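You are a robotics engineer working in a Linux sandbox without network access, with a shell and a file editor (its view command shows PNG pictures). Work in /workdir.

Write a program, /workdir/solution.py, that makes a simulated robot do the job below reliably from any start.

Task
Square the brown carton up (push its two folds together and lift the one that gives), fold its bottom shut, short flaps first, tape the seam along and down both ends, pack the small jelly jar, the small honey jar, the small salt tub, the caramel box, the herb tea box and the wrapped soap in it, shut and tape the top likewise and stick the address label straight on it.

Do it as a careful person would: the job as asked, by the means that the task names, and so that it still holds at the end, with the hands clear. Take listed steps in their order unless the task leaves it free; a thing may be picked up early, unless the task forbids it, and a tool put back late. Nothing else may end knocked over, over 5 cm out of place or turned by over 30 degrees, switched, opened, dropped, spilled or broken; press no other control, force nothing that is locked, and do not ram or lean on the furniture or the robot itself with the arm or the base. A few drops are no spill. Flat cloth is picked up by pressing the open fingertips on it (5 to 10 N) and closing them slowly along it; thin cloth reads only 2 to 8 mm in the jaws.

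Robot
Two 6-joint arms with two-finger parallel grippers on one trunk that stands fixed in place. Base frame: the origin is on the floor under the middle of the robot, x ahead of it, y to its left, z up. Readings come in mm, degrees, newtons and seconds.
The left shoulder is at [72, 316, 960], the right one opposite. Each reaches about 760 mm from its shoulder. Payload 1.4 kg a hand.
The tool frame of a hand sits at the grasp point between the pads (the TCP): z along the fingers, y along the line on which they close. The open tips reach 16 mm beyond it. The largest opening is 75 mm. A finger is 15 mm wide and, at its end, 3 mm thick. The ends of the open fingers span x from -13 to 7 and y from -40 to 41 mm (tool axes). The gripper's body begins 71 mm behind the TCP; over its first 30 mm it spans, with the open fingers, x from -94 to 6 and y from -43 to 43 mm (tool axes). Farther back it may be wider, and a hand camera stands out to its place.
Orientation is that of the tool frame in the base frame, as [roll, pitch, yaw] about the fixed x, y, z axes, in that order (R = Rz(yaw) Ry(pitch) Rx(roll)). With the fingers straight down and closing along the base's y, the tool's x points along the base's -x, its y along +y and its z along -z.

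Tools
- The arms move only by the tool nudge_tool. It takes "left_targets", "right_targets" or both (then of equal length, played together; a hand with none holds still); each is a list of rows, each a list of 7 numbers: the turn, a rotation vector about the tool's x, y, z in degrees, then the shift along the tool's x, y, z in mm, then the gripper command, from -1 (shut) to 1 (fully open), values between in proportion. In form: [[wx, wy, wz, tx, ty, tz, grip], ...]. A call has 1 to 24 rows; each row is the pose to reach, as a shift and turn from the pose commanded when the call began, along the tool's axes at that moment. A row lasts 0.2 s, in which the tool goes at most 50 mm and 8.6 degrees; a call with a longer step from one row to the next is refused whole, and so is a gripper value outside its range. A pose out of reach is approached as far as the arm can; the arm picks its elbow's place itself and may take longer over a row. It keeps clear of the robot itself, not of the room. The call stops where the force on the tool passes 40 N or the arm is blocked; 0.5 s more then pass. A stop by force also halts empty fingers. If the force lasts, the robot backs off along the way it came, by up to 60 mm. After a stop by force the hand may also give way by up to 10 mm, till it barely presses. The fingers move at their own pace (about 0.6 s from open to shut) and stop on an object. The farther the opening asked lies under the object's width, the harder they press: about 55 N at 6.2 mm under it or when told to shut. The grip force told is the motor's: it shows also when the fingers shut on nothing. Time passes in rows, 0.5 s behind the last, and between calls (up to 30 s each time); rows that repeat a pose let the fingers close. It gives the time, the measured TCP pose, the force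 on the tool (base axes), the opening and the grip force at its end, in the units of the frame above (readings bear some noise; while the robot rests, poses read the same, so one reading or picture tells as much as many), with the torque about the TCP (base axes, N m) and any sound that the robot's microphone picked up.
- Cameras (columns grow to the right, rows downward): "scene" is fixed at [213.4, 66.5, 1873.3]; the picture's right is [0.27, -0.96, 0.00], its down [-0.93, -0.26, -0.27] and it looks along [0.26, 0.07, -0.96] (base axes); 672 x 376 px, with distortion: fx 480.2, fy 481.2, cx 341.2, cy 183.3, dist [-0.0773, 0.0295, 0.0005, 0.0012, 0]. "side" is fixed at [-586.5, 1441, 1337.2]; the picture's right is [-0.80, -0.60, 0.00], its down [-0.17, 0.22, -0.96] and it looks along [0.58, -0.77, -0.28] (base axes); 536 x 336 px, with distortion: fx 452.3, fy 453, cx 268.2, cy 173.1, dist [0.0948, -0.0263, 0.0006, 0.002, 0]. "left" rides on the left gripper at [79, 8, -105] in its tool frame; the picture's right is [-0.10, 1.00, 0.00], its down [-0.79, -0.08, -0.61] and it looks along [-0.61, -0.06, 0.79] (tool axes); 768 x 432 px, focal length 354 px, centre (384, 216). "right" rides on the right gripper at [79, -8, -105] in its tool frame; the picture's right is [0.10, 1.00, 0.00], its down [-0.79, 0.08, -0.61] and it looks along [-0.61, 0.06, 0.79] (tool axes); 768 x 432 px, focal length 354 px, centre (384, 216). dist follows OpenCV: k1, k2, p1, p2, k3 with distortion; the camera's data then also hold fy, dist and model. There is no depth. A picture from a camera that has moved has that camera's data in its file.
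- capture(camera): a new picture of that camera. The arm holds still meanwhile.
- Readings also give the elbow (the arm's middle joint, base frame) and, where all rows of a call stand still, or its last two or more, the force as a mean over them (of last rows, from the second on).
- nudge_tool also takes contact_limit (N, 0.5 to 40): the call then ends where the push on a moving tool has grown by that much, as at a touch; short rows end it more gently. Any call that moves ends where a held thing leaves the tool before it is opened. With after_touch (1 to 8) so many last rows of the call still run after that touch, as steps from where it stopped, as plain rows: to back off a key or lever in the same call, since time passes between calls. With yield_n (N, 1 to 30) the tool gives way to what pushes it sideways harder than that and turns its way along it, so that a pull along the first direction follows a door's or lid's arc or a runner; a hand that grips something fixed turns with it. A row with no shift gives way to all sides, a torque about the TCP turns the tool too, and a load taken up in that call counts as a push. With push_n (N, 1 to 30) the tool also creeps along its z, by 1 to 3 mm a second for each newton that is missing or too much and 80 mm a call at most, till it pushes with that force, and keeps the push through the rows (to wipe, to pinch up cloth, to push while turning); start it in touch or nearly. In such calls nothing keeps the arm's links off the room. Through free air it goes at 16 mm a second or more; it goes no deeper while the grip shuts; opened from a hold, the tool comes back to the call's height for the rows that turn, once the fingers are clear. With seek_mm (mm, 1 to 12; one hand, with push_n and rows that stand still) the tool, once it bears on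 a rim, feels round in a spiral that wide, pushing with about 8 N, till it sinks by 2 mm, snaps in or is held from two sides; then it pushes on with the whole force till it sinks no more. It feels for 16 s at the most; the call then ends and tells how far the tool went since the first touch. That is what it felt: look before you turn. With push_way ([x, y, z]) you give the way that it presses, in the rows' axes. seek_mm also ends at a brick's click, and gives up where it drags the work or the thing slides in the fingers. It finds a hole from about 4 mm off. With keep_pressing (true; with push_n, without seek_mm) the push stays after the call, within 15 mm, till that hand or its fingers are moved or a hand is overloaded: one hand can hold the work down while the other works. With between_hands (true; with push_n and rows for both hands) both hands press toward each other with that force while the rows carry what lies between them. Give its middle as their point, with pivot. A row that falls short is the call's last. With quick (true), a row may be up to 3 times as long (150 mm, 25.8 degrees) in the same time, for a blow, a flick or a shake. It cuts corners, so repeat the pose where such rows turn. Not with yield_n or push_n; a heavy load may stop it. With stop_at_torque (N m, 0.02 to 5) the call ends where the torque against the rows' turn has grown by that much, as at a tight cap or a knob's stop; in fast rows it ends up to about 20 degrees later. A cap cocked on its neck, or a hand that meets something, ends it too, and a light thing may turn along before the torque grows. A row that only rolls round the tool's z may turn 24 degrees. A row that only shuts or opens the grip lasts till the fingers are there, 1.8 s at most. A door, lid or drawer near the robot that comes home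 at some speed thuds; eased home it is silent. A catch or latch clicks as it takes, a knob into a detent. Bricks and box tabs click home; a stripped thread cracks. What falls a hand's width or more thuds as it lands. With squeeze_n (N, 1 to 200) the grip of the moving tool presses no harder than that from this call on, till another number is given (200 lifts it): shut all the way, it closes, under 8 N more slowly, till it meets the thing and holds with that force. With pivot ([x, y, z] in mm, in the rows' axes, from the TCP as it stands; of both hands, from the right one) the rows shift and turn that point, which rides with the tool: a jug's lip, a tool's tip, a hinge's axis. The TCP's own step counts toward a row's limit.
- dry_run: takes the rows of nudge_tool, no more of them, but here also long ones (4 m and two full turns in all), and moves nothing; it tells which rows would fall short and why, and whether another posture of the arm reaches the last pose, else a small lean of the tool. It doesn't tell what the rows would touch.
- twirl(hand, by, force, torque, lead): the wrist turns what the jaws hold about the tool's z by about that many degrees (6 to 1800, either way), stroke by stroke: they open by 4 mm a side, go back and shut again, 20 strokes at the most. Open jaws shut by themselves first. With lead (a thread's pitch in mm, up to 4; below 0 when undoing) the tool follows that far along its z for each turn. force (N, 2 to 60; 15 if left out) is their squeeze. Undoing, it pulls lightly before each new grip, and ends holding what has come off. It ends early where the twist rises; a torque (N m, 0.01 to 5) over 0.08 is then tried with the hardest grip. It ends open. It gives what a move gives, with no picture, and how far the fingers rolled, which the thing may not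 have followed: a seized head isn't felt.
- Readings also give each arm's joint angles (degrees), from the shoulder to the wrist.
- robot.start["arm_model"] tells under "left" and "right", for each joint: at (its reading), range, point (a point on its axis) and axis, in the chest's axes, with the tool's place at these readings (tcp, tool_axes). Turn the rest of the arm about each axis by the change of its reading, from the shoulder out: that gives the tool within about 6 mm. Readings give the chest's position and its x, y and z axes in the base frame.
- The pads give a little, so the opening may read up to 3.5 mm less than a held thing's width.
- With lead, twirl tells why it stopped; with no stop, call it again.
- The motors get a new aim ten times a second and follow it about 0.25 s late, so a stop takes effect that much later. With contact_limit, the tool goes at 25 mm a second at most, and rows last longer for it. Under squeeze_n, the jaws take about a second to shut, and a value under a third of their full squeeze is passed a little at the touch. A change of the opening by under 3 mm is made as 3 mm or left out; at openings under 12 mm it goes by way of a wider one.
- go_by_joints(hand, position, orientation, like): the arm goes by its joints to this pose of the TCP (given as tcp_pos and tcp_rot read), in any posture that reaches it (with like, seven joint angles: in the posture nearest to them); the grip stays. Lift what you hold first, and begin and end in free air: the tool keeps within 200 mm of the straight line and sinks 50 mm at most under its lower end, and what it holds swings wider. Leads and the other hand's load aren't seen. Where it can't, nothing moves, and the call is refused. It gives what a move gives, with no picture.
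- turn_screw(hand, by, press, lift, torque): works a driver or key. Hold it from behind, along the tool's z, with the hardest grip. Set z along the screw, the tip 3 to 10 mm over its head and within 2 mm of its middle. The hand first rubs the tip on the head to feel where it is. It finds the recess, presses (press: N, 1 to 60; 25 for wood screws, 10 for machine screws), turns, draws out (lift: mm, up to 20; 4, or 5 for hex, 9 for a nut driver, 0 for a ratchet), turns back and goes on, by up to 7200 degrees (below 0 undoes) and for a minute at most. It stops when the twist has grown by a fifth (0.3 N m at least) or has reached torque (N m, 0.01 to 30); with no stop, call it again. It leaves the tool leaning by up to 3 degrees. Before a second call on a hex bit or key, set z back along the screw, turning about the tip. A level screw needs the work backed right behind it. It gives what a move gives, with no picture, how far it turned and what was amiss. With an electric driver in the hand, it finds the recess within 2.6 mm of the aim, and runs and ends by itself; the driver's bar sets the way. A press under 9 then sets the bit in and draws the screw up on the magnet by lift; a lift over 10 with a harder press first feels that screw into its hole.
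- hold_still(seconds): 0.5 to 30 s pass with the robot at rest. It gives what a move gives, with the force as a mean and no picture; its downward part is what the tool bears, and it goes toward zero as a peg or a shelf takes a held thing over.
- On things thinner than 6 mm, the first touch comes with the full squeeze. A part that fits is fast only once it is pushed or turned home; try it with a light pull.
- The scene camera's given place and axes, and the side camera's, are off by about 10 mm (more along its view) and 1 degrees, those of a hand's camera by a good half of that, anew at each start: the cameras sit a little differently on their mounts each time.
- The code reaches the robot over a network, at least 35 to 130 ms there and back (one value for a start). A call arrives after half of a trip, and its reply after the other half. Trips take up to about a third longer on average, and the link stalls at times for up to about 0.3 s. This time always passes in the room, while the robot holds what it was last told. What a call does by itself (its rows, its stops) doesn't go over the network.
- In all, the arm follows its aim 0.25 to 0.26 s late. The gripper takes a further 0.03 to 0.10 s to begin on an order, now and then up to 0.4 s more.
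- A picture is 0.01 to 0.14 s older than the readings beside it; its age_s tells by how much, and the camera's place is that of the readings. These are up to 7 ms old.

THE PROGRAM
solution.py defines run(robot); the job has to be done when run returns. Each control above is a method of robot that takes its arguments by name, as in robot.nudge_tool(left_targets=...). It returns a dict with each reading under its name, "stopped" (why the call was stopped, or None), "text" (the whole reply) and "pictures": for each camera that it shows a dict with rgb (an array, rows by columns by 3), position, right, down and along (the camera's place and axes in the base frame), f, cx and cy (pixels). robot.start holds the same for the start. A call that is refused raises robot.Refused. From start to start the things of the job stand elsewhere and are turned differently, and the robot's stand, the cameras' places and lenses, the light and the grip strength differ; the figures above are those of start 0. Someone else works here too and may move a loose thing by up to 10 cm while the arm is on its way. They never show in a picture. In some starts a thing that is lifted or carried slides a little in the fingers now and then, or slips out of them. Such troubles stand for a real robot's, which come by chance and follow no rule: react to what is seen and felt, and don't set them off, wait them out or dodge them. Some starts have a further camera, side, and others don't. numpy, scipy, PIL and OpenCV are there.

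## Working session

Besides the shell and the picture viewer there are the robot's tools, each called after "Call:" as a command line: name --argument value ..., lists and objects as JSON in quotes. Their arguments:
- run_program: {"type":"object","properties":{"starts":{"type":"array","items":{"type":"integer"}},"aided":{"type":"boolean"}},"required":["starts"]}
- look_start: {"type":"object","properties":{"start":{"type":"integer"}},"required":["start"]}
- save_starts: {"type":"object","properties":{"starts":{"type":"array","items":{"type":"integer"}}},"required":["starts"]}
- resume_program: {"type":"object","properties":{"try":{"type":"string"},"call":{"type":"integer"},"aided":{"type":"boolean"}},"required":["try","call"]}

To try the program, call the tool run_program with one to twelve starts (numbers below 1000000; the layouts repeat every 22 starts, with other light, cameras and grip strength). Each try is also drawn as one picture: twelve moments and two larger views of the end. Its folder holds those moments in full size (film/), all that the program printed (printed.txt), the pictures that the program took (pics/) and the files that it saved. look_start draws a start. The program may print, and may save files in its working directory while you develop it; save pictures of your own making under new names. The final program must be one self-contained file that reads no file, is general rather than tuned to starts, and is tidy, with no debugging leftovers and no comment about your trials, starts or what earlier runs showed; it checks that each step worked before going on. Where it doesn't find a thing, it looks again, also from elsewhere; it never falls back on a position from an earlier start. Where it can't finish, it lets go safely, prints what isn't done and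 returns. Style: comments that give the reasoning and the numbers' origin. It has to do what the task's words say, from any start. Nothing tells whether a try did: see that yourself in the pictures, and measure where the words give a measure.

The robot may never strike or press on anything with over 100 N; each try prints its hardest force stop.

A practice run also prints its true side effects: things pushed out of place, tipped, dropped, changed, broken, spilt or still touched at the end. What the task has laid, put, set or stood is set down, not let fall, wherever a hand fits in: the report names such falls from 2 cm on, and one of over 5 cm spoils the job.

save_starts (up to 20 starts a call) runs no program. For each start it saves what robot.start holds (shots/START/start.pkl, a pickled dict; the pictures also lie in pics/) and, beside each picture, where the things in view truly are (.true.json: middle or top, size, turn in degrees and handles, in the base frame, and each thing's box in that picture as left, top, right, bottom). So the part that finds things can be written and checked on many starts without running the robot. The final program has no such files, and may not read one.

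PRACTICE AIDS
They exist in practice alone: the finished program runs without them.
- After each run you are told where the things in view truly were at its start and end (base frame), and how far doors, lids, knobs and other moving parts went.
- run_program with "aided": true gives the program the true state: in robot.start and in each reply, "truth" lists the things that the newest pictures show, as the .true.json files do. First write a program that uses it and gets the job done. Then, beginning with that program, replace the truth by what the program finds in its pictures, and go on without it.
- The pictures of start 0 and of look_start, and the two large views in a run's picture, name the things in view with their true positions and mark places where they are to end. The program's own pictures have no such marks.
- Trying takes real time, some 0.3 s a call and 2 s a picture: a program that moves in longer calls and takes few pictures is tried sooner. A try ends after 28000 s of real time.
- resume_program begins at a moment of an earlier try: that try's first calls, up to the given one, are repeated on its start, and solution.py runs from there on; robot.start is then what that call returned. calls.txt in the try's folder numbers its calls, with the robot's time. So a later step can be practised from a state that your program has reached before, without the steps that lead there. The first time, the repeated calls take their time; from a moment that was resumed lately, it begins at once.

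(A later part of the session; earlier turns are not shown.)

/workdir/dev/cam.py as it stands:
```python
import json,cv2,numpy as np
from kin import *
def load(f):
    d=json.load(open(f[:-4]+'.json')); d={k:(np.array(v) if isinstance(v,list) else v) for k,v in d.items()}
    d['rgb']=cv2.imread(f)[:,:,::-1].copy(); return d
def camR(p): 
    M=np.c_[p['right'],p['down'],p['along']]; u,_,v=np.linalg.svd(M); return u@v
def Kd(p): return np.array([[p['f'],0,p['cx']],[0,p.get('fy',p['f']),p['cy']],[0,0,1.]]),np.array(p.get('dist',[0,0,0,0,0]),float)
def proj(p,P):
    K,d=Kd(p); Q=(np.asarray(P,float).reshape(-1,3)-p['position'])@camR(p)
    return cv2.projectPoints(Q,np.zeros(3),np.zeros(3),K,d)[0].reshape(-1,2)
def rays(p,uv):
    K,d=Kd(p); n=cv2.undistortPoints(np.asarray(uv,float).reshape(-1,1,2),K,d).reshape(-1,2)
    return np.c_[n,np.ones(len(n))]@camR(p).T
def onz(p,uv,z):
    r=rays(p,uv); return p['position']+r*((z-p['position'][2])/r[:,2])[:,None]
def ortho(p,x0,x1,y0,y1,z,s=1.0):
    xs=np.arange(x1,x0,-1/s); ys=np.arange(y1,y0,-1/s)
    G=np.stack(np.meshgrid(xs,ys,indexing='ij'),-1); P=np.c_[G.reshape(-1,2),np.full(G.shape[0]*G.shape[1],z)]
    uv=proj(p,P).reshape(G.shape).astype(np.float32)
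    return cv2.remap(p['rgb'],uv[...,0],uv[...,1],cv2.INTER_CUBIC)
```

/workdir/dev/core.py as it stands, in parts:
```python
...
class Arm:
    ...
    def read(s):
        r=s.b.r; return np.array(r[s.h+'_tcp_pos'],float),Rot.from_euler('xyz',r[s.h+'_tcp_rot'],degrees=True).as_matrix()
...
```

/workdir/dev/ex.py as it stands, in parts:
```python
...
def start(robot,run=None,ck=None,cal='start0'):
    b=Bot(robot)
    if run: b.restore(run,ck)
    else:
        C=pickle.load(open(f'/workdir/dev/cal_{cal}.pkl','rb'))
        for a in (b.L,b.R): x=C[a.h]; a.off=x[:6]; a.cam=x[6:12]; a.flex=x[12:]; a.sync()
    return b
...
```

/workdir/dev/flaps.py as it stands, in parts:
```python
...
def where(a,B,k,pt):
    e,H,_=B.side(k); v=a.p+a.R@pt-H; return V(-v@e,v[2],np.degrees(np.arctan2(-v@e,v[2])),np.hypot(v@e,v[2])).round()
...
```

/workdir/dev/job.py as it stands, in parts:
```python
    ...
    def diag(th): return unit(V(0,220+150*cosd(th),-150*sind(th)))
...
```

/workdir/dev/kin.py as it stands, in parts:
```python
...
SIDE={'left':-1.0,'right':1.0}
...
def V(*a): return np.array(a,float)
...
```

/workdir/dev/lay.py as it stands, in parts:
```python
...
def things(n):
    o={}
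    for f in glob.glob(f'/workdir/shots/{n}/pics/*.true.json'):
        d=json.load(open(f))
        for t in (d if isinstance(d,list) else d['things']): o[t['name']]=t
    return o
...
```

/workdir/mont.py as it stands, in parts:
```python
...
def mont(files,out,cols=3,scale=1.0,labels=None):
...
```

View /workdir/v/a.png

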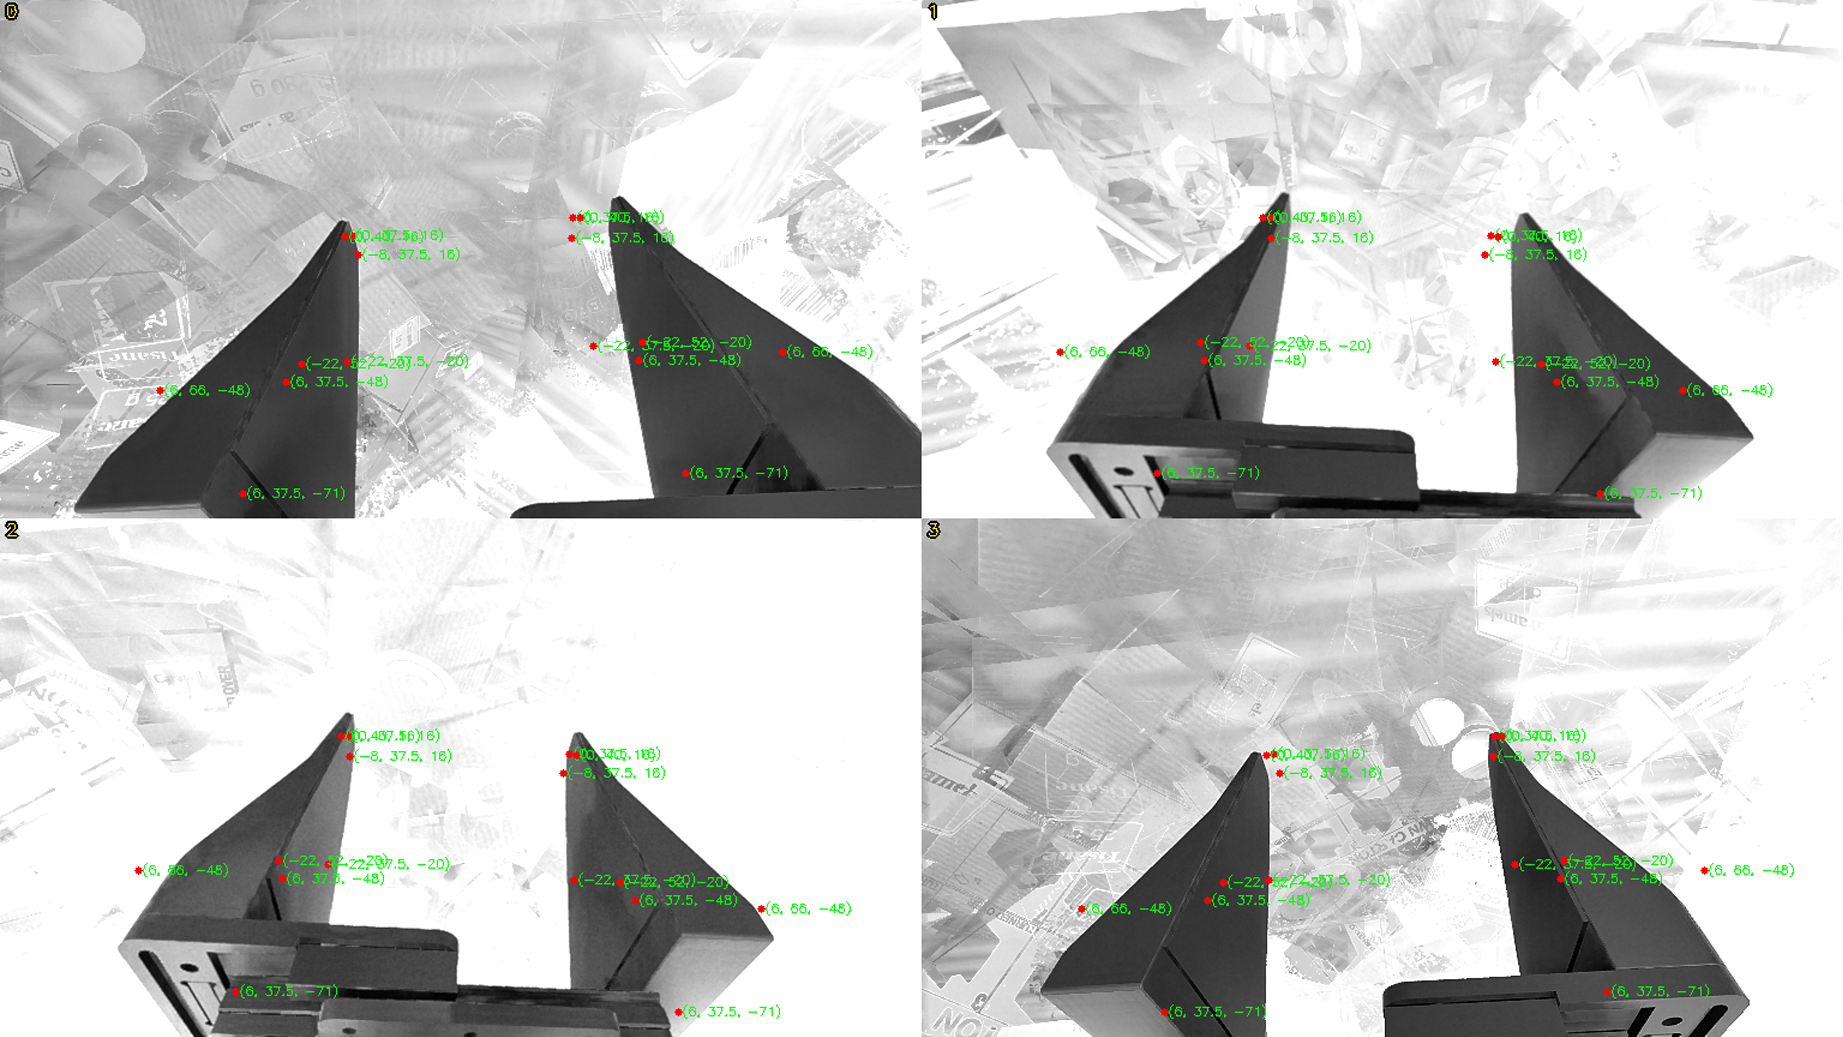

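```bash
cd /workdir; cat > dev/tips.py <<'E'
from cam import *
import pickle,glob
from scipy.optimize import least_squares
def tips(g):
    g=cv2.GaussianBlur(g.astype(np.float32),(0,0),.8); dark=np.percentile(g[330:380,150:620],25); m=(g<dark*1.35+14).astype(np.uint8)
    m=cv2.morphologyEx(m,cv2.MORPH_OPEN,np.ones((3,3))); n,lab=cv2.connectedComponents(m); out=[]
    for x0,x1 in((220,384),(384,550)):
        k=np.bincount(lab[260:300,x0:x1].ravel(),minlength=n)[1:].argmax()+1; ys,xs=np.nonzero(lab[:,x0:x1]==k); y=ys.min(); x=xs[ys<=y+2].mean()+x0
        wid=(ys==y+12).sum(); out.append((x,y,wid))
    return np.array(out)
if __name__=='__main__':
  for h in SIDE:
    k=-SIDE[h]; Rc=np.c_[[-.098*k,.995,0],[-.787,-.077*k,-.613],[-.61,-.06*k,.79]]; tc=V(79.3,7.8*k,-104.3); A=[]
    for n in range(26):
        t=tips(cv2.imread(f'../shots/{n}/pics/000_{h}.png').mean(-1))
        if (t[:,2]>22).any() or (t[:,2]<8).any() or abs(t[:,1]-175).max()>45: continue
        def r(x):
            Q=(x+np.array([[0,-39,0],[0,39,0]])-tc)@Rc; return (Q[:,:2]/Q[:,2:]*353.9+[384,216]-t[:,:2]).ravel()
        s=least_squares(r,V(0,0,16)); A.append(np.r_[s.x,abs(s.fun).max()])
    A=np.array(A); print(h,len(A),A.mean(0),A.std(0),np.median(A,0)); print(A.T)
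E
cd dev; python3 tips.py
```

```text
left 19 [ 3.4 -0.3 15.9  0.5] [5.2 3.3 4.2 0.4] [ 4.  -0.8 16.6  0.3]
[[-1.2  5.7  5.3  7.   3.5  9.8 17.7  4.3 -5.2  5.3 -1.7  2.9  2.2  5.5  4.9 -0.9  1.1 -6.4  4. ]
 [-2.6  8.6 -3.2  3.8 -4.1 -0.7  3.9 -2.8 -2.  -2.4  0.5  3.7 -4.  -0.3 -3.4 -1.9  0.3 -0.8  1.8]
 [14.4 12.4 20.2 17.  12.7  9.4  9.6 11.4 21.1 11.4 14.4 20.  18.8 11.9 24.1 18.8 18.  19.9 16.6]
 [ 1.3  0.1  0.4  0.2  0.6  1.2  1.1  0.3  0.1  0.3  0.3  0.5  0.1  0.2  0.5  0.7  0.4  0.3  0.1]]
right 19 [ 3.7  3.4 21.   3.2] [11.9  9.1 21.2  5.9] [ 4.5  0.8 19.8  0.7]
[[  2.7   3.7   6.5  12.2  15.1 -39.2  24.4  -1.3   4.5   1.9   1.4   6.3   7.6  -3.9   9.1   1.5  10.2   6.9   1. ]
 [  0.8  -3.6   0.7  -0.1  -2.7  39.3  10.7   2.9   0.8   3.8   1.8   3.4  -0.7   0.7  -2.5  -2.1   2.1   3.1   6.2]
 [ 14.6   9.2  19.8   8.9   6.9 103.5  -7.8  17.2  11.4  20.4  20.9  33.6  20.2  24.3  22.   23.3  14.5  14.5  21. ]
 [  0.    0.3   0.2   0.4   0.2  16.3  19.    0.7   0.3   0.7   1.3  14.5   2.8   0.9   0.3   0.7   1.6   1.2   0.3]]
```

```bash
mkdir -p /workdir/src; cd /workdir/src; cat > a_geom.py <<'E'
import cv2
import numpy as np
from scipy.spatial.transform import Rotation

# =====================================================================================
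# Geometry. Lengths are in mm, angles in degrees, forces in N, all in the base frame.
# =====================================================================================
X, Y, Z = np.eye(3)
LEVEL = np.array([1.0, 1.0, 0.0])
TABLE = 720.0  # height of the packing table


class Failed(Exception):
    """A step could not be done or did not take."""


def V(*a):
    return np.array(a, float)


def norm(v):
    return np.linalg.norm(v, axis=-1)


def unit(v):
    return np.asarray(v, float) / norm(v)[..., None]


def cosd(a):
    return np.cos(np.radians(a))


def sind(a):
    return np.sin(np.radians(a))


def wrap(a, period=360):
    return (a + period / 2) % period - period / 2


def heading(v):
    return np.degrees(np.arctan2(v[..., 1], v[..., 0]))


def toward(az):
    return np.stack([cosd(az), sind(az), 0 * np.asarray(az, float)], -1)


def rv(x):
    return Rotation.from_rotvec(np.radians(x)).as_matrix()


def rot(axis, deg):
    return rv(unit(axis) * deg)


def rotvec(R):
    return np.degrees(Rotation.from_matrix(R).as_rotvec())


def frame(z, y):
    """Tool axes with the fingers along z, closing as nearly along y as can be."""
    z = unit(z)
    y = unit(y - z * (y @ z))
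    return np.c_[np.cross(y, z), y, z]


def tool(fwd=0, side=0, spin=0, yaw=0):
    """Fingers down, spun about themselves, then tips leant left, then ahead, then all yawed."""
    return rot(Z, yaw) @ rot(Y, -fwd) @ rot(X, side) @ rot(Z, spin) @ frame(-Z, Y)


def block(middle, half, axes=np.eye(3)):
    return np.asarray(middle, float), np.asarray(half, float), axes


def block_distance(points, box):
    d = abs((points - box[0]) @ box[2]) - box[1]
    return norm(np.maximum(d, 0)) + np.minimum(d.max(-1), 0)


def corners(box):
    signs = np.array([(i, j, k) for i in (-1, 1) for j in (-1, 1) for k in (-1, 1)])
    return box[0] + (signs * box[1]) @ box[2].T


def drum(middle, radius, z0, z1):
    ring = toward(np.arange(0, 360, 18)) * radius + middle * LEVEL
    return np.r_[ring + Z * z0, ring + Z * z1]


# =====================================================================================
# The arms. Link lengths and joint ranges are those of robot.start["arm_model"].
# `side` is -1 for the left arm and +1 for the right one, which is its mirror image.
# =====================================================================================
SHOULDER, UPPER, FORE, WRIST, FORE_BEND = 20.0, 264.0, 252.2, 74.0, 13.77
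TCP = V(44, 0, 166.3)  # from the wrist's centre, in tool axes
Q_LO, Q_HI = V(-148, -88, 2, -88, 2, -118), V(173, 118, 175, 88, 178, 118)
TIP = V(-3, 0, 16)  # the end of the shut fingers


def base(side):
    return V(60, -300 * side, 960)


def forward(side, q):
    """TCP, tool axes and the skeleton for joint angles q[..., 6]."""
    u = toward(side * q[..., 0])
    n = np.cross(Z, u)

    def ray(elevation):
        return cosd(elevation)[..., None] * u + sind(elevation)[..., None] * Z

    e = 90 - q[..., 1]
    S = base(side) + SHOULDER * u
    E = S + UPPER * ray(e)
    P = E + FORE * ray(e - q[..., 2] + FORE_BEND)
    d = ray(e - q[..., 2] - q[..., 3])
    W = P + WRIST * d
    x5 = np.cross(n, d)
    a5, a6 = side * (q[..., 4:5] - 90), side * q[..., 5:6]
    y5, z = n * cosd(a5) + d * sind(a5), d * cosd(a5) - n * sind(a5)
    R = np.stack([x5 * cosd(a6) + y5 * sind(a6), y5 * cosd(a6) - x5 * sind(a6), z], -1)
    return W + R @ TCP, R, (S, E, P, W, n, x5)


def inverse(side, p, R):
    """Joint angles (elbow up) and their margin to the nearest limit, below 0 if out of reach."""
    def dot(a, b):
        return (a * b).sum(-1)

    w = p - R @ TCP - base(side)
    az = heading(w)
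    u = toward(az)
    n, z = np.cross(Z, u), R[..., 2]
    e = np.degrees(np.arctan2(z[..., 2], dot(z, u)))
    e = np.where(e > 90, e - 360, e)
    d = cosd(e)[..., None] * u + sind(e)[..., None] * Z
    x5 = np.cross(n, d)
    a5 = np.degrees(np.arctan2(-dot(n, z), dot(d, z)))
    a6 = np.degrees(np.arctan2(-dot(x5, R[..., 1]), dot(x5, R[..., 0])))
    r, h = dot(w, u) - SHOULDER - WRIST * cosd(e), w[..., 2] - WRIST * sind(e)
    span = np.hypot(r, h)
    bend = np.degrees(np.arccos(np.clip((span ** 2 - UPPER ** 2 - FORE ** 2) / (2 * UPPER * FORE), -1, 1)))
    e1 = np.degrees(np.arctan2(h, r) + np.arctan2(FORE * sind(bend), UPPER + FORE * cosd(bend)))
    q = np.stack([side * az, 90 - e1, bend + FORE_BEND, wrap(e1 - bend - FORE_BEND - e),
                  90 + side * a5, side * a6], -1)
    # A nearly straight elbow may flip over, so the last 20 degrees count as out of reach.
    elbow = bend - 20 - np.maximum(0, span - UPPER - FORE)
    return q, np.minimum(np.minimum(q - Q_LO, Q_HI - q).min(-1), elbow)


def joint_axes(side, q):
    p, R, (S, E, P, W, n, x5) = forward(side, q)
    return np.array([side * Z, n, n, n, side * x5, side * R[:, 2]]), np.array([base(side), S, E, P, W, W]), p, R


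def lever(side, q, point):
    """Joint torques (N m) per newton at a point given in tool axes: 6 x 3."""
    axes, origins, p, R = joint_axes(side, q)
    return np.cross(axes, (p + R @ point - origins) / 1000)


def own_weight(side, q):
    """Joint torques from the links' weight. The masses are rough: only the pattern matters."""
    axes, o, _, R = joint_axes(side, q)
    torque = np.zeros(6)
    for kg, middle, k in ((1.2, (o[1] + o[2]) / 2, 2), (1.0, (o[2] + o[3]) / 2, 3),
                          (0.5, (o[3] + o[4]) / 2, 4), (0.8, o[4] + R @ V(10, 0, 60), 6)):
        torque[:k] += np.cross(axes[:k], (middle - o[:k]) / 1000) @ (-9.81 * kg * Z)
    return torque


FINGER_ENDS = [0, 1, 2, 9, 10, 11]  # the balls of hand_balls that are meant to touch things
HAND_BALLS = 24


def hand_balls(side, gap):
    """Balls (x, y, z, radius) that cover the fingers, their flared roots, the body and the camera."""
    g, balls = gap / 2, []
    for k in (1, -1):
        balls += [(-3, k * (g + 2), 10, 5), (-5, k * (g + 4), -3, 8), (-8, k * (g + 7), -20, 12),
                  (-25, k * (g + 8), -35, 13), (-8, k * (g + 12), -47, 15), (-42, k * (g + 12), -54, 15),
                  (-76, k * (g + 12), -56, 15), (-14, k * 25, -72, 20), (-74, k * 25, -72, 20)]
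    balls += [(-44, 0, -100, 32), (-44, 0, -135, 32), (-44, 0, -166, 34),
              (82, -8 * side, -108, 20), (10, 0, -135, 8), (45, 0, -128, 8)]
    return np.array(balls, float)


def arm_balls(side, q, gap, held=None):
    """Middles and radii of balls that cover the hand, the links and what the hand holds."""
    p, R, (S, E, P, W, _, x5) = forward(side, q)
    own = hand_balls(side, gap) if held is None else np.r_[hand_balls(side, gap), held]
    links = [W - 70 * x5, (W + P) / 2 - 30 * x5] + [P + (E - P) * t for t in (0, .2, .4, .6, .8, 1)] \
        + [E + (S - E) * t for t in (.2, .4, .6)]
    middles = np.concatenate([p[..., None, :] + np.einsum('...ij,kj->...ki', R, own[:, :3]),
                              np.stack(links, -2)], -2)
    return middles, np.r_[own[:, 3], 40, 38, 38, 36, 36, 36, 42, 52, 42, 36, 36]


E
cat > c_see.py <<'E'
# =====================================================================================
# Seeing. Things are unions of convex parts, and their outlines are fitted to colour edges.
# The same fit, with the arms' errors set free, calibrates the arms and the cameras.
# =====================================================================================
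class View:
    """One picture, scaled so that the grey table reads (1, 1, 1), and its camera's place."""

    def __init__(self, picture, arms, arm=None):
        self.K = np.array([[picture['f'], 0, picture['cx']],
                           [0, picture.get('fy', picture['f']), picture['cy']], [0, 0, 1.0]])
        raw = np.asarray(picture['rgb'], np.uint8)
        if picture.get('dist') is not None:
            raw = cv2.undistort(raw, self.K, np.asarray(picture['dist'], float))
        self.raw, self.arm, self.maps = raw, arm, {}
        u, _, vt = np.linalg.svd(np.c_[picture['right'], picture['down'], picture['along']])
        self.told = np.asarray(picture['position'], float), u @ vt
        self.postures = [(a, a.joints(), a.gap, a.held) for a in arms]
        if arm:
            self.q, self.gap, self.torque = arm.joints(), arm.gap, arm.torque(arm.joints())
            p, R, _ = forward(arm.side, self.q)
            self.mount = R.T @ (self.told[0] - p), R.T @ self.told[1]
        self.error = arm.error if arm else np.zeros(6)
        self.place()
        self.rgb = cv2.GaussianBlur(raw.astype(np.float32), (0, 0), 0.7) / self.table_grey()

    def pose(self, error):
        """A hand's error is 6 joint offsets, 6 flexes and the mount's shift and turn."""
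        if not self.arm:
            return self.told[0] + error[:3], rv(error[3:]) @ self.told[1]
        p, R, _ = forward(self.arm.side, self.q + error[:6] + error[6:12] * self.torque)
        return p + R @ (self.mount[0] + error[12:15]), R @ rv(error[15:]) @ self.mount[1]

    def place(self):
        """Takes up the present calibration, and marks what the robot itself hides."""
        self.eye, self.axes = self.pose(self.error)
        self.hidden = np.where(self.raw.max(-1) == 0, 1, 0).astype(np.uint8)
        for arm, q, gap, held in self.postures:
            middles, radii = arm_balls(arm.side, arm.true(q), gap, held)
            skip = HAND_BALLS if arm is self.arm else 0
            for pixel, depth, r in zip(*self.project(middles[skip:]), radii[skip:]):
                if depth > 1.5 * r and abs(pixel).max() < 3000:
                    cv2.circle(self.hidden, tuple(map(int, pixel)), int(self.K[0, 0] * (r + 10) / depth), 1, -1)
        if self.arm:
            g = self.gap / 2
            finger = [(7, g - 2, 19), (7, g + 5, 19), (-12, g - 2, 17), (-26, g - 2, -20), (-92, g - 2, -50),
                      (8, g + 32, -50), (8, g + 32, -72), (8, g - 2, -72)]
            slides = [(x, y, z) for x in (8, -94) for y in (-g - 30, g + 30) for z in (-54, -72)]
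            for part in (V(*finger), V(*finger) * V(1, -1, 1), V(*slides)):
                Q = (part - self.mount[0] - self.error[12:15]) @ self.mount[1] @ self.K.T
                fill(self.hidden, Q[:, :2] / Q[:, 2:])

    def project(self, points):
        Q = (points - self.eye) @ self.axes @ self.K.T
        return Q[..., :2] / np.maximum(Q[..., 2:], 1), Q[..., 2]

    def ray(self, pixels):
        return np.c_[pixels, np.ones(len(pixels))] @ np.linalg.inv(self.K).T @ self.axes.T

    def sample(self, image, points):
        """The picture's values at these points, and which of the points are in sight."""
        pixels, depth = self.project(points)
        height, width = self.hidden.shape
        u, v = np.rint(np.clip(pixels, -1, 2000)).astype(int).T
        u, v = u.T, v.T
        seen = (depth > 30) & (u >= 0) & (v >= 0) & (u < width) & (v < height)
        u, v = u * seen, v * seen
        return image[v, u], seen & (self.hidden[v, u] == 0)

    def table_grey(self):
        x, y = np.meshgrid(np.arange(330, 760, 8.0), np.arange(-540, 640, 8.0))
        rgb, seen = self.sample(self.raw, np.c_[x.ravel(), y.ravel(), np.full(x.size, TABLE)])
        rgb = (rgb[seen] if seen.sum() > 150 else self.raw[::8, ::8].reshape(-1, 3)) + 1.0
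        dull = rgb[(np.ptp(rgb, axis=1) < 0.22 * rgb.max(1)) & (rgb.max(1) > 50)]
        return np.median(dull if len(dull) > 30 else rgb, 0).astype(np.float32)

    def map(self, colour):
        """How well each pixel fits a colour class, from 0 to 1."""
        if colour not in self.maps:
            r, g, b = np.moveaxis(self.rgb, -1, 0)
            total = r + g + b + 0.3  # the constant keeps the grain of dark pixels out
            self.maps[colour] = colour((r - b) / total, (2 * g - r - b) / total, total / 3.3).astype(np.float32)
        return self.maps[colour]


def fill(image, pixels):
    hull = cv2.convexHull(np.clip(pixels * 4, -30000, 30000).astype(np.int32))
    cv2.fillConvexPoly(image, hull, 1, shift=2)


def ramp(x, zero, one):
    return np.clip((x - zero) / (one - zero), 0, 1)


class Thing:
    """Something to be seen: x holds its pose, `spread` how far a fit may expect to move each entry."""
    spread = V(25, 25, 15)

    def __init__(self, name, colour, x=None):
        self.name, self.colour, self.x = name, colour, x
        self.support = 0.0  # the share of its visible outline that the last fit found
        self.found = 0  # the number of outline points that it found

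    @property
    def p(self):
        return V(self.x[0], self.x[1], TABLE)

    def parts(self, x):
        raise NotImplementedError

    def bulk(self):
        """The parts that can hide other things."""
        return self.parts(self.x)


def outline(view, thing, others):
    """Points every 5 px on the thing's outline: the corners they lie between, pixels, normals."""
    shape = view.hidden.shape
    own, hidden = np.zeros(shape, np.uint8), view.hidden.copy()
    for other in others:
        if other is not thing and other.x is not None:
            for part in other.bulk():
                pixels, depth = view.project(part)
                if depth.min() > 20 and (part[:, 2].max() > TABLE + 20):
                    if norm(other.p - view.eye) < norm(thing.p - view.eye) + 150 or other.colour is thing.colour:
                        fill(hidden, pixels + 3 * unit(pixels - pixels.mean(0)))
    rows, first = [], 0
    for part in thing.parts(thing.x):
        pixels, depth = view.project(part)
        if depth.min() > 20:
            fill(own, pixels)
            hull = cv2.convexHull(pixels.astype(np.float32), returnPoints=False)[:, 0]
            for i, j in zip(hull, np.roll(hull, -1)):
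                edge = pixels[j] - pixels[i]
                count = min(int(norm(edge) / 5 + 0.6), 200)
                if count:
                    t = (np.arange(count) + 0.5) / count
                    normal = unit(V(edge[1], -edge[0]))
                    # Even steps in the picture are uneven along the edge itself.
                    rows.append(np.c_[np.full((count, 2), (first + i, first + j)),
                                      t * depth[i] / (t * depth[i] + (1 - t) * depth[j]),
                                      pixels[i] + t[:, None] * edge, np.tile(normal, (count, 1))])
        first += len(part)
    rows = np.concatenate(rows) if rows else np.zeros((0, 7))
    rows = rows[(rows[:, 3:5] > 6).all(1) & (rows[:, 3:5] < V(*shape[::-1]) - 7).all(1)]
    u, v = np.rint(rows[:, 3:5] + 2.5 * rows[:, 5:]).astype(int).T
    return rows[(own[v, u] == 0) & (hidden[v, u] == 0)], hidden


def find_edges(image, hidden, rows, reach):
    """For each outline point, how far out along its normal the colour steps down, and how much."""
    half = max(2.0, reach / 3)
    steps = np.arange(-reach - half, reach + half + 0.01, half / 4)
    grid = (rows[:, None, 3:5] + rows[:, None, 5:] * steps[:, None]).astype(np.float32)
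    values = cv2.remap(image, grid[..., 0], grid[..., 1], cv2.INTER_LINEAR)
    blind = cv2.remap(hidden, grid[..., 0], grid[..., 1], cv2.INTER_NEAREST, borderValue=1)
    window = np.lib.stride_tricks.sliding_window_view
    drop = window(values, 9, 1) @ V(1, 1, 1, 1, 0, -1, -1, -1, -1) / 4 * (window(blind, 9, 1).max(-1) == 0)
    steps = steps[4:-4]
    k = (drop * (1 - 0.3 * abs(steps) / reach)).argmax(1)
    i, inner = np.arange(len(k)), k.clip(1, len(steps) - 2)
    a, b, c = drop[i, inner - 1], drop[i, inner], drop[i, inner + 1]
    offset = steps[inner] + half / 4 * np.clip(0.5 * (a - c) / np.minimum(a - 2 * b + c, -1e-6), -1, 1)
    return offset, b * (k == inner)


# Expected size of the errors that calibration finds, as the robot's data sheet gives them.
HAND_SPREAD = np.r_[[2.0] * 6, [0.15] * 3, [1.0] * 3, [0.7] * 3, [0.6] * 3]
SCENE_SPREAD = V(10, 10, 10, 1, 1, 1)
SHAKE = V(1, 1, 1, 0.15, 0.15, 0.15)  # what calibration leaves of one picture's own error


def fit(views, things, others=(), reaches=(12, 8, 5, 3, 3), calibrate=False, spread=None):
    """Gauss-Newton fit of the things' poses, with the edges searched ever nearer (px)."""
    errors = list({id(v.error): v.error for v in views}.values()) if calibrate else []
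    shakes = [np.zeros(6) for _ in views]
    for t in things:
        t.x = np.array(t.x, float)
    unknown = errors + [t.x for t in things] + shakes
    sigma = np.concatenate([HAND_SPREAD if len(e) > 6 else SCENE_SPREAD for e in errors]
                           + [t.spread if spread is None else spread for t in things] + [SHAKE] * len(views))
    first = dict(zip(map(id, unknown), np.cumsum([0] + [len(u) for u in unknown])))
    prior = np.concatenate(unknown)

    def columns(u):
        return slice(first[id(u)], first[id(u)] + len(u))

    for reach in reaches:
        H, g = np.diag(sigma ** -2.0), (prior - np.concatenate(unknown)) / sigma ** 2
        points = [np.concatenate(t.parts(t.x)) for t in things]
        slopes = [np.stack([(np.concatenate(t.parts(t.x + 0.1 * d)) - P) / 0.1 for d in np.eye(len(t.x))], -1)
                  for t, P in zip(things, points)]
        counts = np.zeros((len(things), 2))
        for view, shake in zip(views, shakes):
            eye, axes = view.pose(view.error)
            view.eye, view.axes = eye + shake[:3], rv(shake[3:]) @ axes
            if calibrate:
                moved = [view.pose(view.error + 0.01 * d) for d in np.eye(len(view.error))]
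                sway = np.array([np.r_[e - eye, rotvec(a @ axes.T)] for e, a in moved]).T / 0.01
            for thing, P, dP, count in zip(things, points, slopes, counts):
                rows, hidden = outline(view, thing, others)
                if len(rows) < 3:
                    continue
                zoom = view.K[0, 0] / norm(thing.p - view.eye)  # px per mm
                offset, drop = find_edges(view.map(thing.colour), hidden, rows, max(3, reach * min(1, 1.5 * zoom)))
                i, j, t = rows[:, 0].astype(int), rows[:, 1].astype(int), rows[:, 2:3]
                arm = P[i] * (1 - t) + P[j] * t - view.eye
                n = rows[:, 5:]
                pull = np.c_[n, -(n * rows[:, 3:5]).sum(1)] @ view.K @ view.axes.T / (arm @ view.axes[:, 2:])
                J = np.zeros((len(rows), len(prior)))
                J[:, columns(thing.x)] = np.einsum('ni,nik->nk', pull, dP[i] * (1 - t[..., None]) + dP[j] * t[..., None])
                J[:, columns(shake)] = -np.c_[pull, np.radians(np.cross(arm, pull))]
                if calibrate:
                    J[:, columns(view.error)] = J[:, columns(shake)] @ sway
                scale = max(1.0, reach / 3)
                weight = ramp(drop, 0.15, 0.45) / (scale ** 2 + offset ** 2)
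                H += J.T @ (J * weight[:, None])
                g += J.T @ (weight * offset)
                count += ((drop > 0.2) & (abs(offset) < 2)).sum(), len(rows)
        step = np.linalg.solve(H, g)
        for u in unknown:
            u += step[columns(u)]
    for view in views:
        view.eye, view.axes = view.pose(view.error)
    doubt = np.sqrt(np.diag(np.linalg.inv(H)))
    for thing, (found, tried) in zip(things, counts):
        thing.found, thing.support, thing.doubt = int(found), found / max(tried, 1), doubt[columns(thing.x)]


def search(views, probes, xs, ys, yaws):
    """Scores poses on a grid by probes: groups of (points in the thing's axes, colour, wanted 1 or 0).

    Each group gives the mean agreement over all sightings of its points; the worst group counts most.
    """
    poses = np.stack(np.meshgrid(xs, ys, yaws, indexing='ij'), -1).reshape(-1, 3).astype(float)
    along = toward(poses[:, 2])[:, None]
    score = np.ones(len(poses))
    alive = np.arange(len(poses))
    for points, colour, wanted in probes:
        world = (poses[alive, None] * LEVEL + along[alive] * points[:, :1]
                 + np.cross(Z, along[alive]) * points[:, 1:2] + Z * (TABLE + points[:, 2:]))
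        total, count = 0.0, 0.0
        for view in views:
            value, seen = view.sample(view.map(colour), world)
            total += ((value if wanted else 1 - value) * seen).sum(1)
            count += seen.sum(1)
        score[alive] *= total / (count + 0.3 * len(points))
        keep = score[alive] > 0.25 * score[alive].max()
        score[alive[~keep]] = 0
        alive = alive[keep]
        if not len(alive):
            break
    return poses, score


def grid(xs, ys, zs):
    return np.stack(np.meshgrid(xs, ys, zs, indexing='ij'), -1).reshape(-1, 3).astype(float)


def find_mount(arm, views):
    """Where the camera sits on the hand, from the two open fingertips.

    They are what stays dark in all pictures. Their ends lie at (4.3, +-39, 16) in tool axes.
    """
    grey = np.sort([v.rgb.mean(-1) for v in views], 0)[-1]
    dark = (grey < 0.5 * (np.percentile(grey[300:350, 150:620], 20) + np.median(grey[110:150, 220:550])))
    count, labels = cv2.connectedComponents(dark.astype(np.uint8))
    tips = []
    for x0, x1 in ((220, 384), (384, 550)):
        finger = np.bincount(labels[260:300, x0:x1].ravel(), minlength=count + 1)[1:].argmax() + 1
        ys, xs = np.nonzero(labels[:, x0:x1] == finger)
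        if len(ys):
            tips.append((x0 + xs[ys <= ys.min() + 2].mean(), ys.min() - 1.0, 1))
    if len(tips) == 2:
        view = views[0]
        rays = unit(V(*tips) @ np.linalg.inv(view.K).T @ view.mount[1].T)
        across = [np.eye(3) - np.outer(r, r) for r in rays]
        ends = [V(4.3, k * (view.gap / 2 + 1.5), 16) for k in (-1, 1)]
        eye = np.linalg.solve(sum(across), sum(A @ e for A, e in zip(across, ends)))
        if norm(eye - view.mount[0]) < 22 and max(norm(A @ (e - eye)) for A, e in zip(across, ends)) < 1.5:
            arm.error[12:15] = eye - view.mount[0]
            return True
    return False


E
cat > d_things.py <<'E'
# =====================================================================================
# The things of the job. Sizes are measured; colour classes take
# warm = (r - b) / sum, green = (2 g - r - b) / sum and the brightness, all against the table.
# =====================================================================================
def card(warm, green, bright):
    return ramp(warm, 0.04, 0.18)


LONG, SHORT, FLAP, CARD = 220.0, 150.0, 76.0, 4.0
RIM = {'a': 47.0, 'n': 50.5}  # the flaps' creases over the walls' middle: short and long flaps
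FLAPS = ('a+', 'a-', 'n+', 'n-')


class Carton(Thing):
    """x: the walls' middle (2), the long walls' heading, the walls' angle (90 is square), 4 flap angles.

    a runs along the long walls and n across them; a flap is named by the side that it hangs on.
    Lying, it rests on a long wall, with the flaps at work toward the robot; otherwise they are on top.
    """
    spread = V(25, 25, 10, 10, 15, 15, 15, 15)

    def __init__(self, x, state):
        super().__init__('carton', card, np.array(x, float))
        self.state = state  # 'lying', 'on flaps' or 'upright'

    def placed(self, x):
        """The middle and the axes: along the long walls, across them, toward the flaps at work."""
        a = toward(x[2])
        if self.state == 'lying':
            return V(x[0], x[1], TABLE + CARD + SHORT / 2 * sind(x[3])), a, Z, np.cross(a, Z)
        return V(x[0], x[1], TABLE + RIM['n'] + (FLAP if self.state == 'on flaps' else CARD)), a, np.cross(Z, a), Z

    def panels(self, x):
        """Blocks for the walls, the flaps at work and the other flaps."""
        middle, a, n, w = self.placed(x)
        d = n * sind(x[3]) + a * cosd(x[3])
        walls, flaps, lower = [], [], []
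        for key, angle in zip(FLAPS, x[4:]):
            sign, rim = (1 if key[1] == '+' else -1), RIM[key[0]]
            run, length, shift = (d, SHORT, a * LONG / 2) if key[0] == 'a' else (a, LONG, d * SHORT / 2)
            out = np.cross(run, w)
            out = out * np.sign(out @ shift) * sign
            wall = middle + sign * shift + out * CARD / 2
            walls.append(block(wall, (length / 2, rim, CARD / 2), np.c_[run, w, out]))
            for group, up, t in ((flaps, w, angle), (lower, -w, 90 * (self.state == 'upright'))):
                reach, face = up * cosd(t) - out * sind(t), up * sind(t) + out * cosd(t)
                hinge = wall + up * rim - out * CARD / 2
                group.append(block(hinge + reach * FLAP / 2 + face * CARD / 2,
                                   (length / 2 - 3, FLAP / 2, CARD / 2), np.c_[run, reach, face]))
        return walls, flaps, lower

    def parts(self, x):
        return [corners(b) for group in self.panels(x) for b in group]


def find_flat_carton(views):
    inside = grid(np.linspace(-165, 165, 6), np.linspace(-108, 108, 4), [10])
    outside = np.r_[grid((-205, 205), (-90, 0, 90), [5]), grid(np.linspace(-150, 150, 4), (-147, 147), [5])]
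    poses, score = search(views, [(inside, card, 1), (outside, card, 0)],
                          np.arange(250, 720, 12), np.arange(-350, 400, 12), np.arange(-150, -29, 6))
    if score.max() > 0.25:
        return Carton(np.r_[poses[score.argmax()], 2, 0, 0, 0, 0], 'lying')


E
cat > ../dev/off.py <<'E'
"""offline harness: builds Views from survey logs"""
import glob,pickle,sys,os,time
exec(''.join(open(f).read() for f in sorted(glob.glob('/workdir/src/[acd]_*.py'))))
sys.path.insert(0,'/workdir'); from mont import mont
np.set_printoptions(precision=1,suppress=True,linewidth=170)
class FArm:
    def __init__(s,name): s.name=name; s.side=-1 if name=='left' else 1; s.error=np.zeros(18); s.held=None
    def joints(s): return inverse(s.side,V(*s.r[s.name+'_tcp_pos']),Rotation.from_euler('xyz',s.r[s.name+'_tcp_rot'],degrees=True).as_matrix())[0]
    @property
    def gap(s): return s.r[s.name+'_finger_gap']
    def torque(s,q): return own_weight(s.side,q)
    def true(s,q): return q+s.error[:6]+s.error[6:12]*s.torque(q)
def survey(run):
    st,log=pickle.load(open(f'/workdir/runs/{run}/log.pkl','rb')); fs=[f for f in sorted(glob.glob(f'/workdir/runs/{run}/pics/*.png')) if '/000_' not in f]
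    arms={h:FArm(h) for h in('left','right')}; views=[]; T={}
    for L,f in zip(log,fs):
        assert f.endswith(L['cam']+'.png')
        for a in arms.values(): a.r=L['r']
        views.append(View(dict(L['pic'],rgb=cv2.imread(f)[:,:,::-1].copy()),arms.values(),arms.get(L['cam'])))
        T.update({t['name']:t for t in L['r']['truth']})
    return arms,views,T
def draw(v,things,others=(),dots=True):
    im=np.clip(v.rgb*120,0,255).astype(np.uint8)[:,:,::-1].copy(); im[v.hidden>0]=im[v.hidden>0]//2+V(60,0,0).astype(np.uint8)
    for t in things:
        rows,h=outline(v,t,others)
        if len(rows):
            o,d=find_edges(v.map(t.colour),h,rows,3)
            for r,o,d in zip(rows,o,d): cv2.circle(im,tuple(np.rint(r[3:5]).astype(int).tolist()),1,(0,255,0) if d>.2 and abs(o)<2 else (0,0,255),-1)
    return im[::-1,::-1].copy() if v.arm else im
def flat_truth(T):
    t=T['brown carton']; return np.r_[(V(*t['centre'])+toward(t['yaw'])*75)[:2],t['yaw']]
E
cat > ../dev/t1.py <<'E'
from off import *
for s in sys.argv[1:]:
    t0=time.process_time(); arms,views,T=survey(f'055_start{s}'); t1=time.process_time()
    print(s,[find_mount(a,[v for v in views if v.arm is a]) for a in arms.values()],[a.error[12:15] for a in arms.values()])
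    for v in views: v.place()
    c=find_flat_carton(views[:3]); print('  search',c.x[:3],'truth',flat_truth(T)); t2=time.process_time()
    sp=V(40,40,10,.01,.01,.01,.01,.01)
    fit(views,[c],reaches=(45,45,30,30,20,12,8),calibrate=True,spread=sp)
    for v in views: v.place()
    fit(views,[c],reaches=(5,3,3),calibrate=True,spread=sp)
    print('  fit',c.x[:3]-flat_truth(T),c.doubt[:3],round(c.support,2),c.found,'t',V(t1-t0,t2-t1,time.process_time()-t2))
    for a in arms.values(): print('    ',a.error[:6],(a.error[6:12]*10).round(),a.error[12:])
mont([draw(v,[c]) for v in views],'/workdir/v/a.png',4,.62)
E
cd ../dev; export OMP_NUM_THREADS=1 OPENBLAS_NUM_THREADS=1; python3 t1.py 1 5 7 9 18 14
```

```text
1 [True, True] [array([-1.3, -9.3,  2.4]), array([-0. , -1.5,  0.7])]
  search [502. -98. -96.] truth [ 526.  -113.9 -100. ]
  fit [-5.5  0.4 -0.3] [0.7 1.3 0.1] 0.84 2212 t [0.5 0.8 1.5]
     [ 1.  -0.7  0.6  0.6  2.3 -1.2] [ 0.  1. -1.  7.  1. 16.] [ 0.8 -9.2  2.8 -0.1 -0.1 -0.1]
     [-0.1 -1.8  1.2 -0.6  0.4  1.7] [ 0.  1.  2.  3.  3. -1.] [ 2.5 -1.5 -0.3 -0.  -0.3 -0.2]
5 [True, True] [array([0.2, 3.6, 2.3]), array([-4.4, -0.5, -3.6])]
  search [394. -26. -72.] truth [399.4 -29.9 -71. ]
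  fit [ -8.8 -10.6  -1.9] [0.8 1.  0.2] 0.92 1881 t [0.5 0.7 1.6]
     [ 1.1 -0.9  0.4 -1.4 -2.1 -0.7] [ 0.  1.  1.  4.  6. 17.] [ 1.7  3.7  1.  -0.5  0.2  0.1]
     [-3.2 -1.   0.5  3.2 -3.3  0.6] [ 0.  2. -0. 15. 14. -3.] [-1.4 -0.9 -5.1 -0.3 -0.1  0.4]
7 [True, True] [array([-6.5,  0.1,  6.3]), array([-12.5,   3.2,   8.5])]
  search [ 562.  118. -102.] truth [ 528.4  120.6 -102. ]
  fit [ 1.  -5.3 -0.2] [0.8 1.4 0.1] 0.91 2291 t [0.5 0.7 1.4]
     [ 1.1 -1.8  0.9 -1.6  1.7  0.9] [ 0.  1.  1.  4.  8. 21.] [-5.5  0.2  6.3  0.1  0.  -0.1]
     [-0.7  0.1 -0.   1.5  0.2 -2.6] [ 0.  0. -1.  6.  9.  5.] [-10.9   2.9   8.8   0.   -0.2  -0. ]
9 [True, True] [array([-0.9,  2.7,  4.1]), array([ 7.3, -1.8, -9.5])]
  search [514. 106. -54.] truth [521.1 109.3 -54. ]
  fit [ -1.  -26.4  -4.1] [0.8 1.3 0.1] 0.78 1906 t [0.5 0.7 1.7]
     [ 4.2 -1.3  0.  -2.9  2.5  1. ] [ 0.  1. -0.  7. -1.  0.] [ 0.3  2.3  3.7 -0.7  0.1  0.8]
     [-3.2 -0.8  1.8  3.9  1.2  0.4] [ 0.  1.  0.  5.  4. 10.] [ 7.2 -1.8 -8.5  0.   0.  -0. ]
18 [True, True] [array([-5. , -2.1,  8.1]), array([-6. ,  3.5, -7.5])]
  search [442. -74. -60.] truth [435.  -67.8 -63. ]
  fit [ 1.  -1.8 -0.1] [0.8 1.2 0.2] 0.9 2175 t [0.5 0.7 1.6]
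     [ 0.7 -0.2 -0.5  0.   1.3  0.2] [ 0.  1. -1.  8.  9.  3.] [-2.7 -2.3  8.  -0.1  0.2  0.5]
     [-0.3 -1.9  0.6 -0.6 -0.5 -2.7] [ 0.  1.  1.  8. 13. 16.] [-5.1  3.  -7.1  0.1 -0.   0.4]
14 [False, True] [array([0., 0., 0.]), array([-7.6, -6.2,  1.3])]
  search [478. 142. -66.] truth [493.  161.2 -63. ]
  fit [-9.8  9.3  0.5] [0.8 1.4 0.2] 0.86 2077 t [0.5 0.7 1.6]
     [-1.1  0.2 -0.1 -1.  -0.4  3.8] [ 0.  1.  4. -5. -7. 20.] [-4.9 -1.3  2.3  0.1  0.1  1.2]
     [ 1.1 -2.5  2.3 -2.7 -0.4  1.3] [ 0.  1.  0.  5.  4. 12.] [-6.3 -6.5  0.7 -0.2 -0.5  0.4]
```

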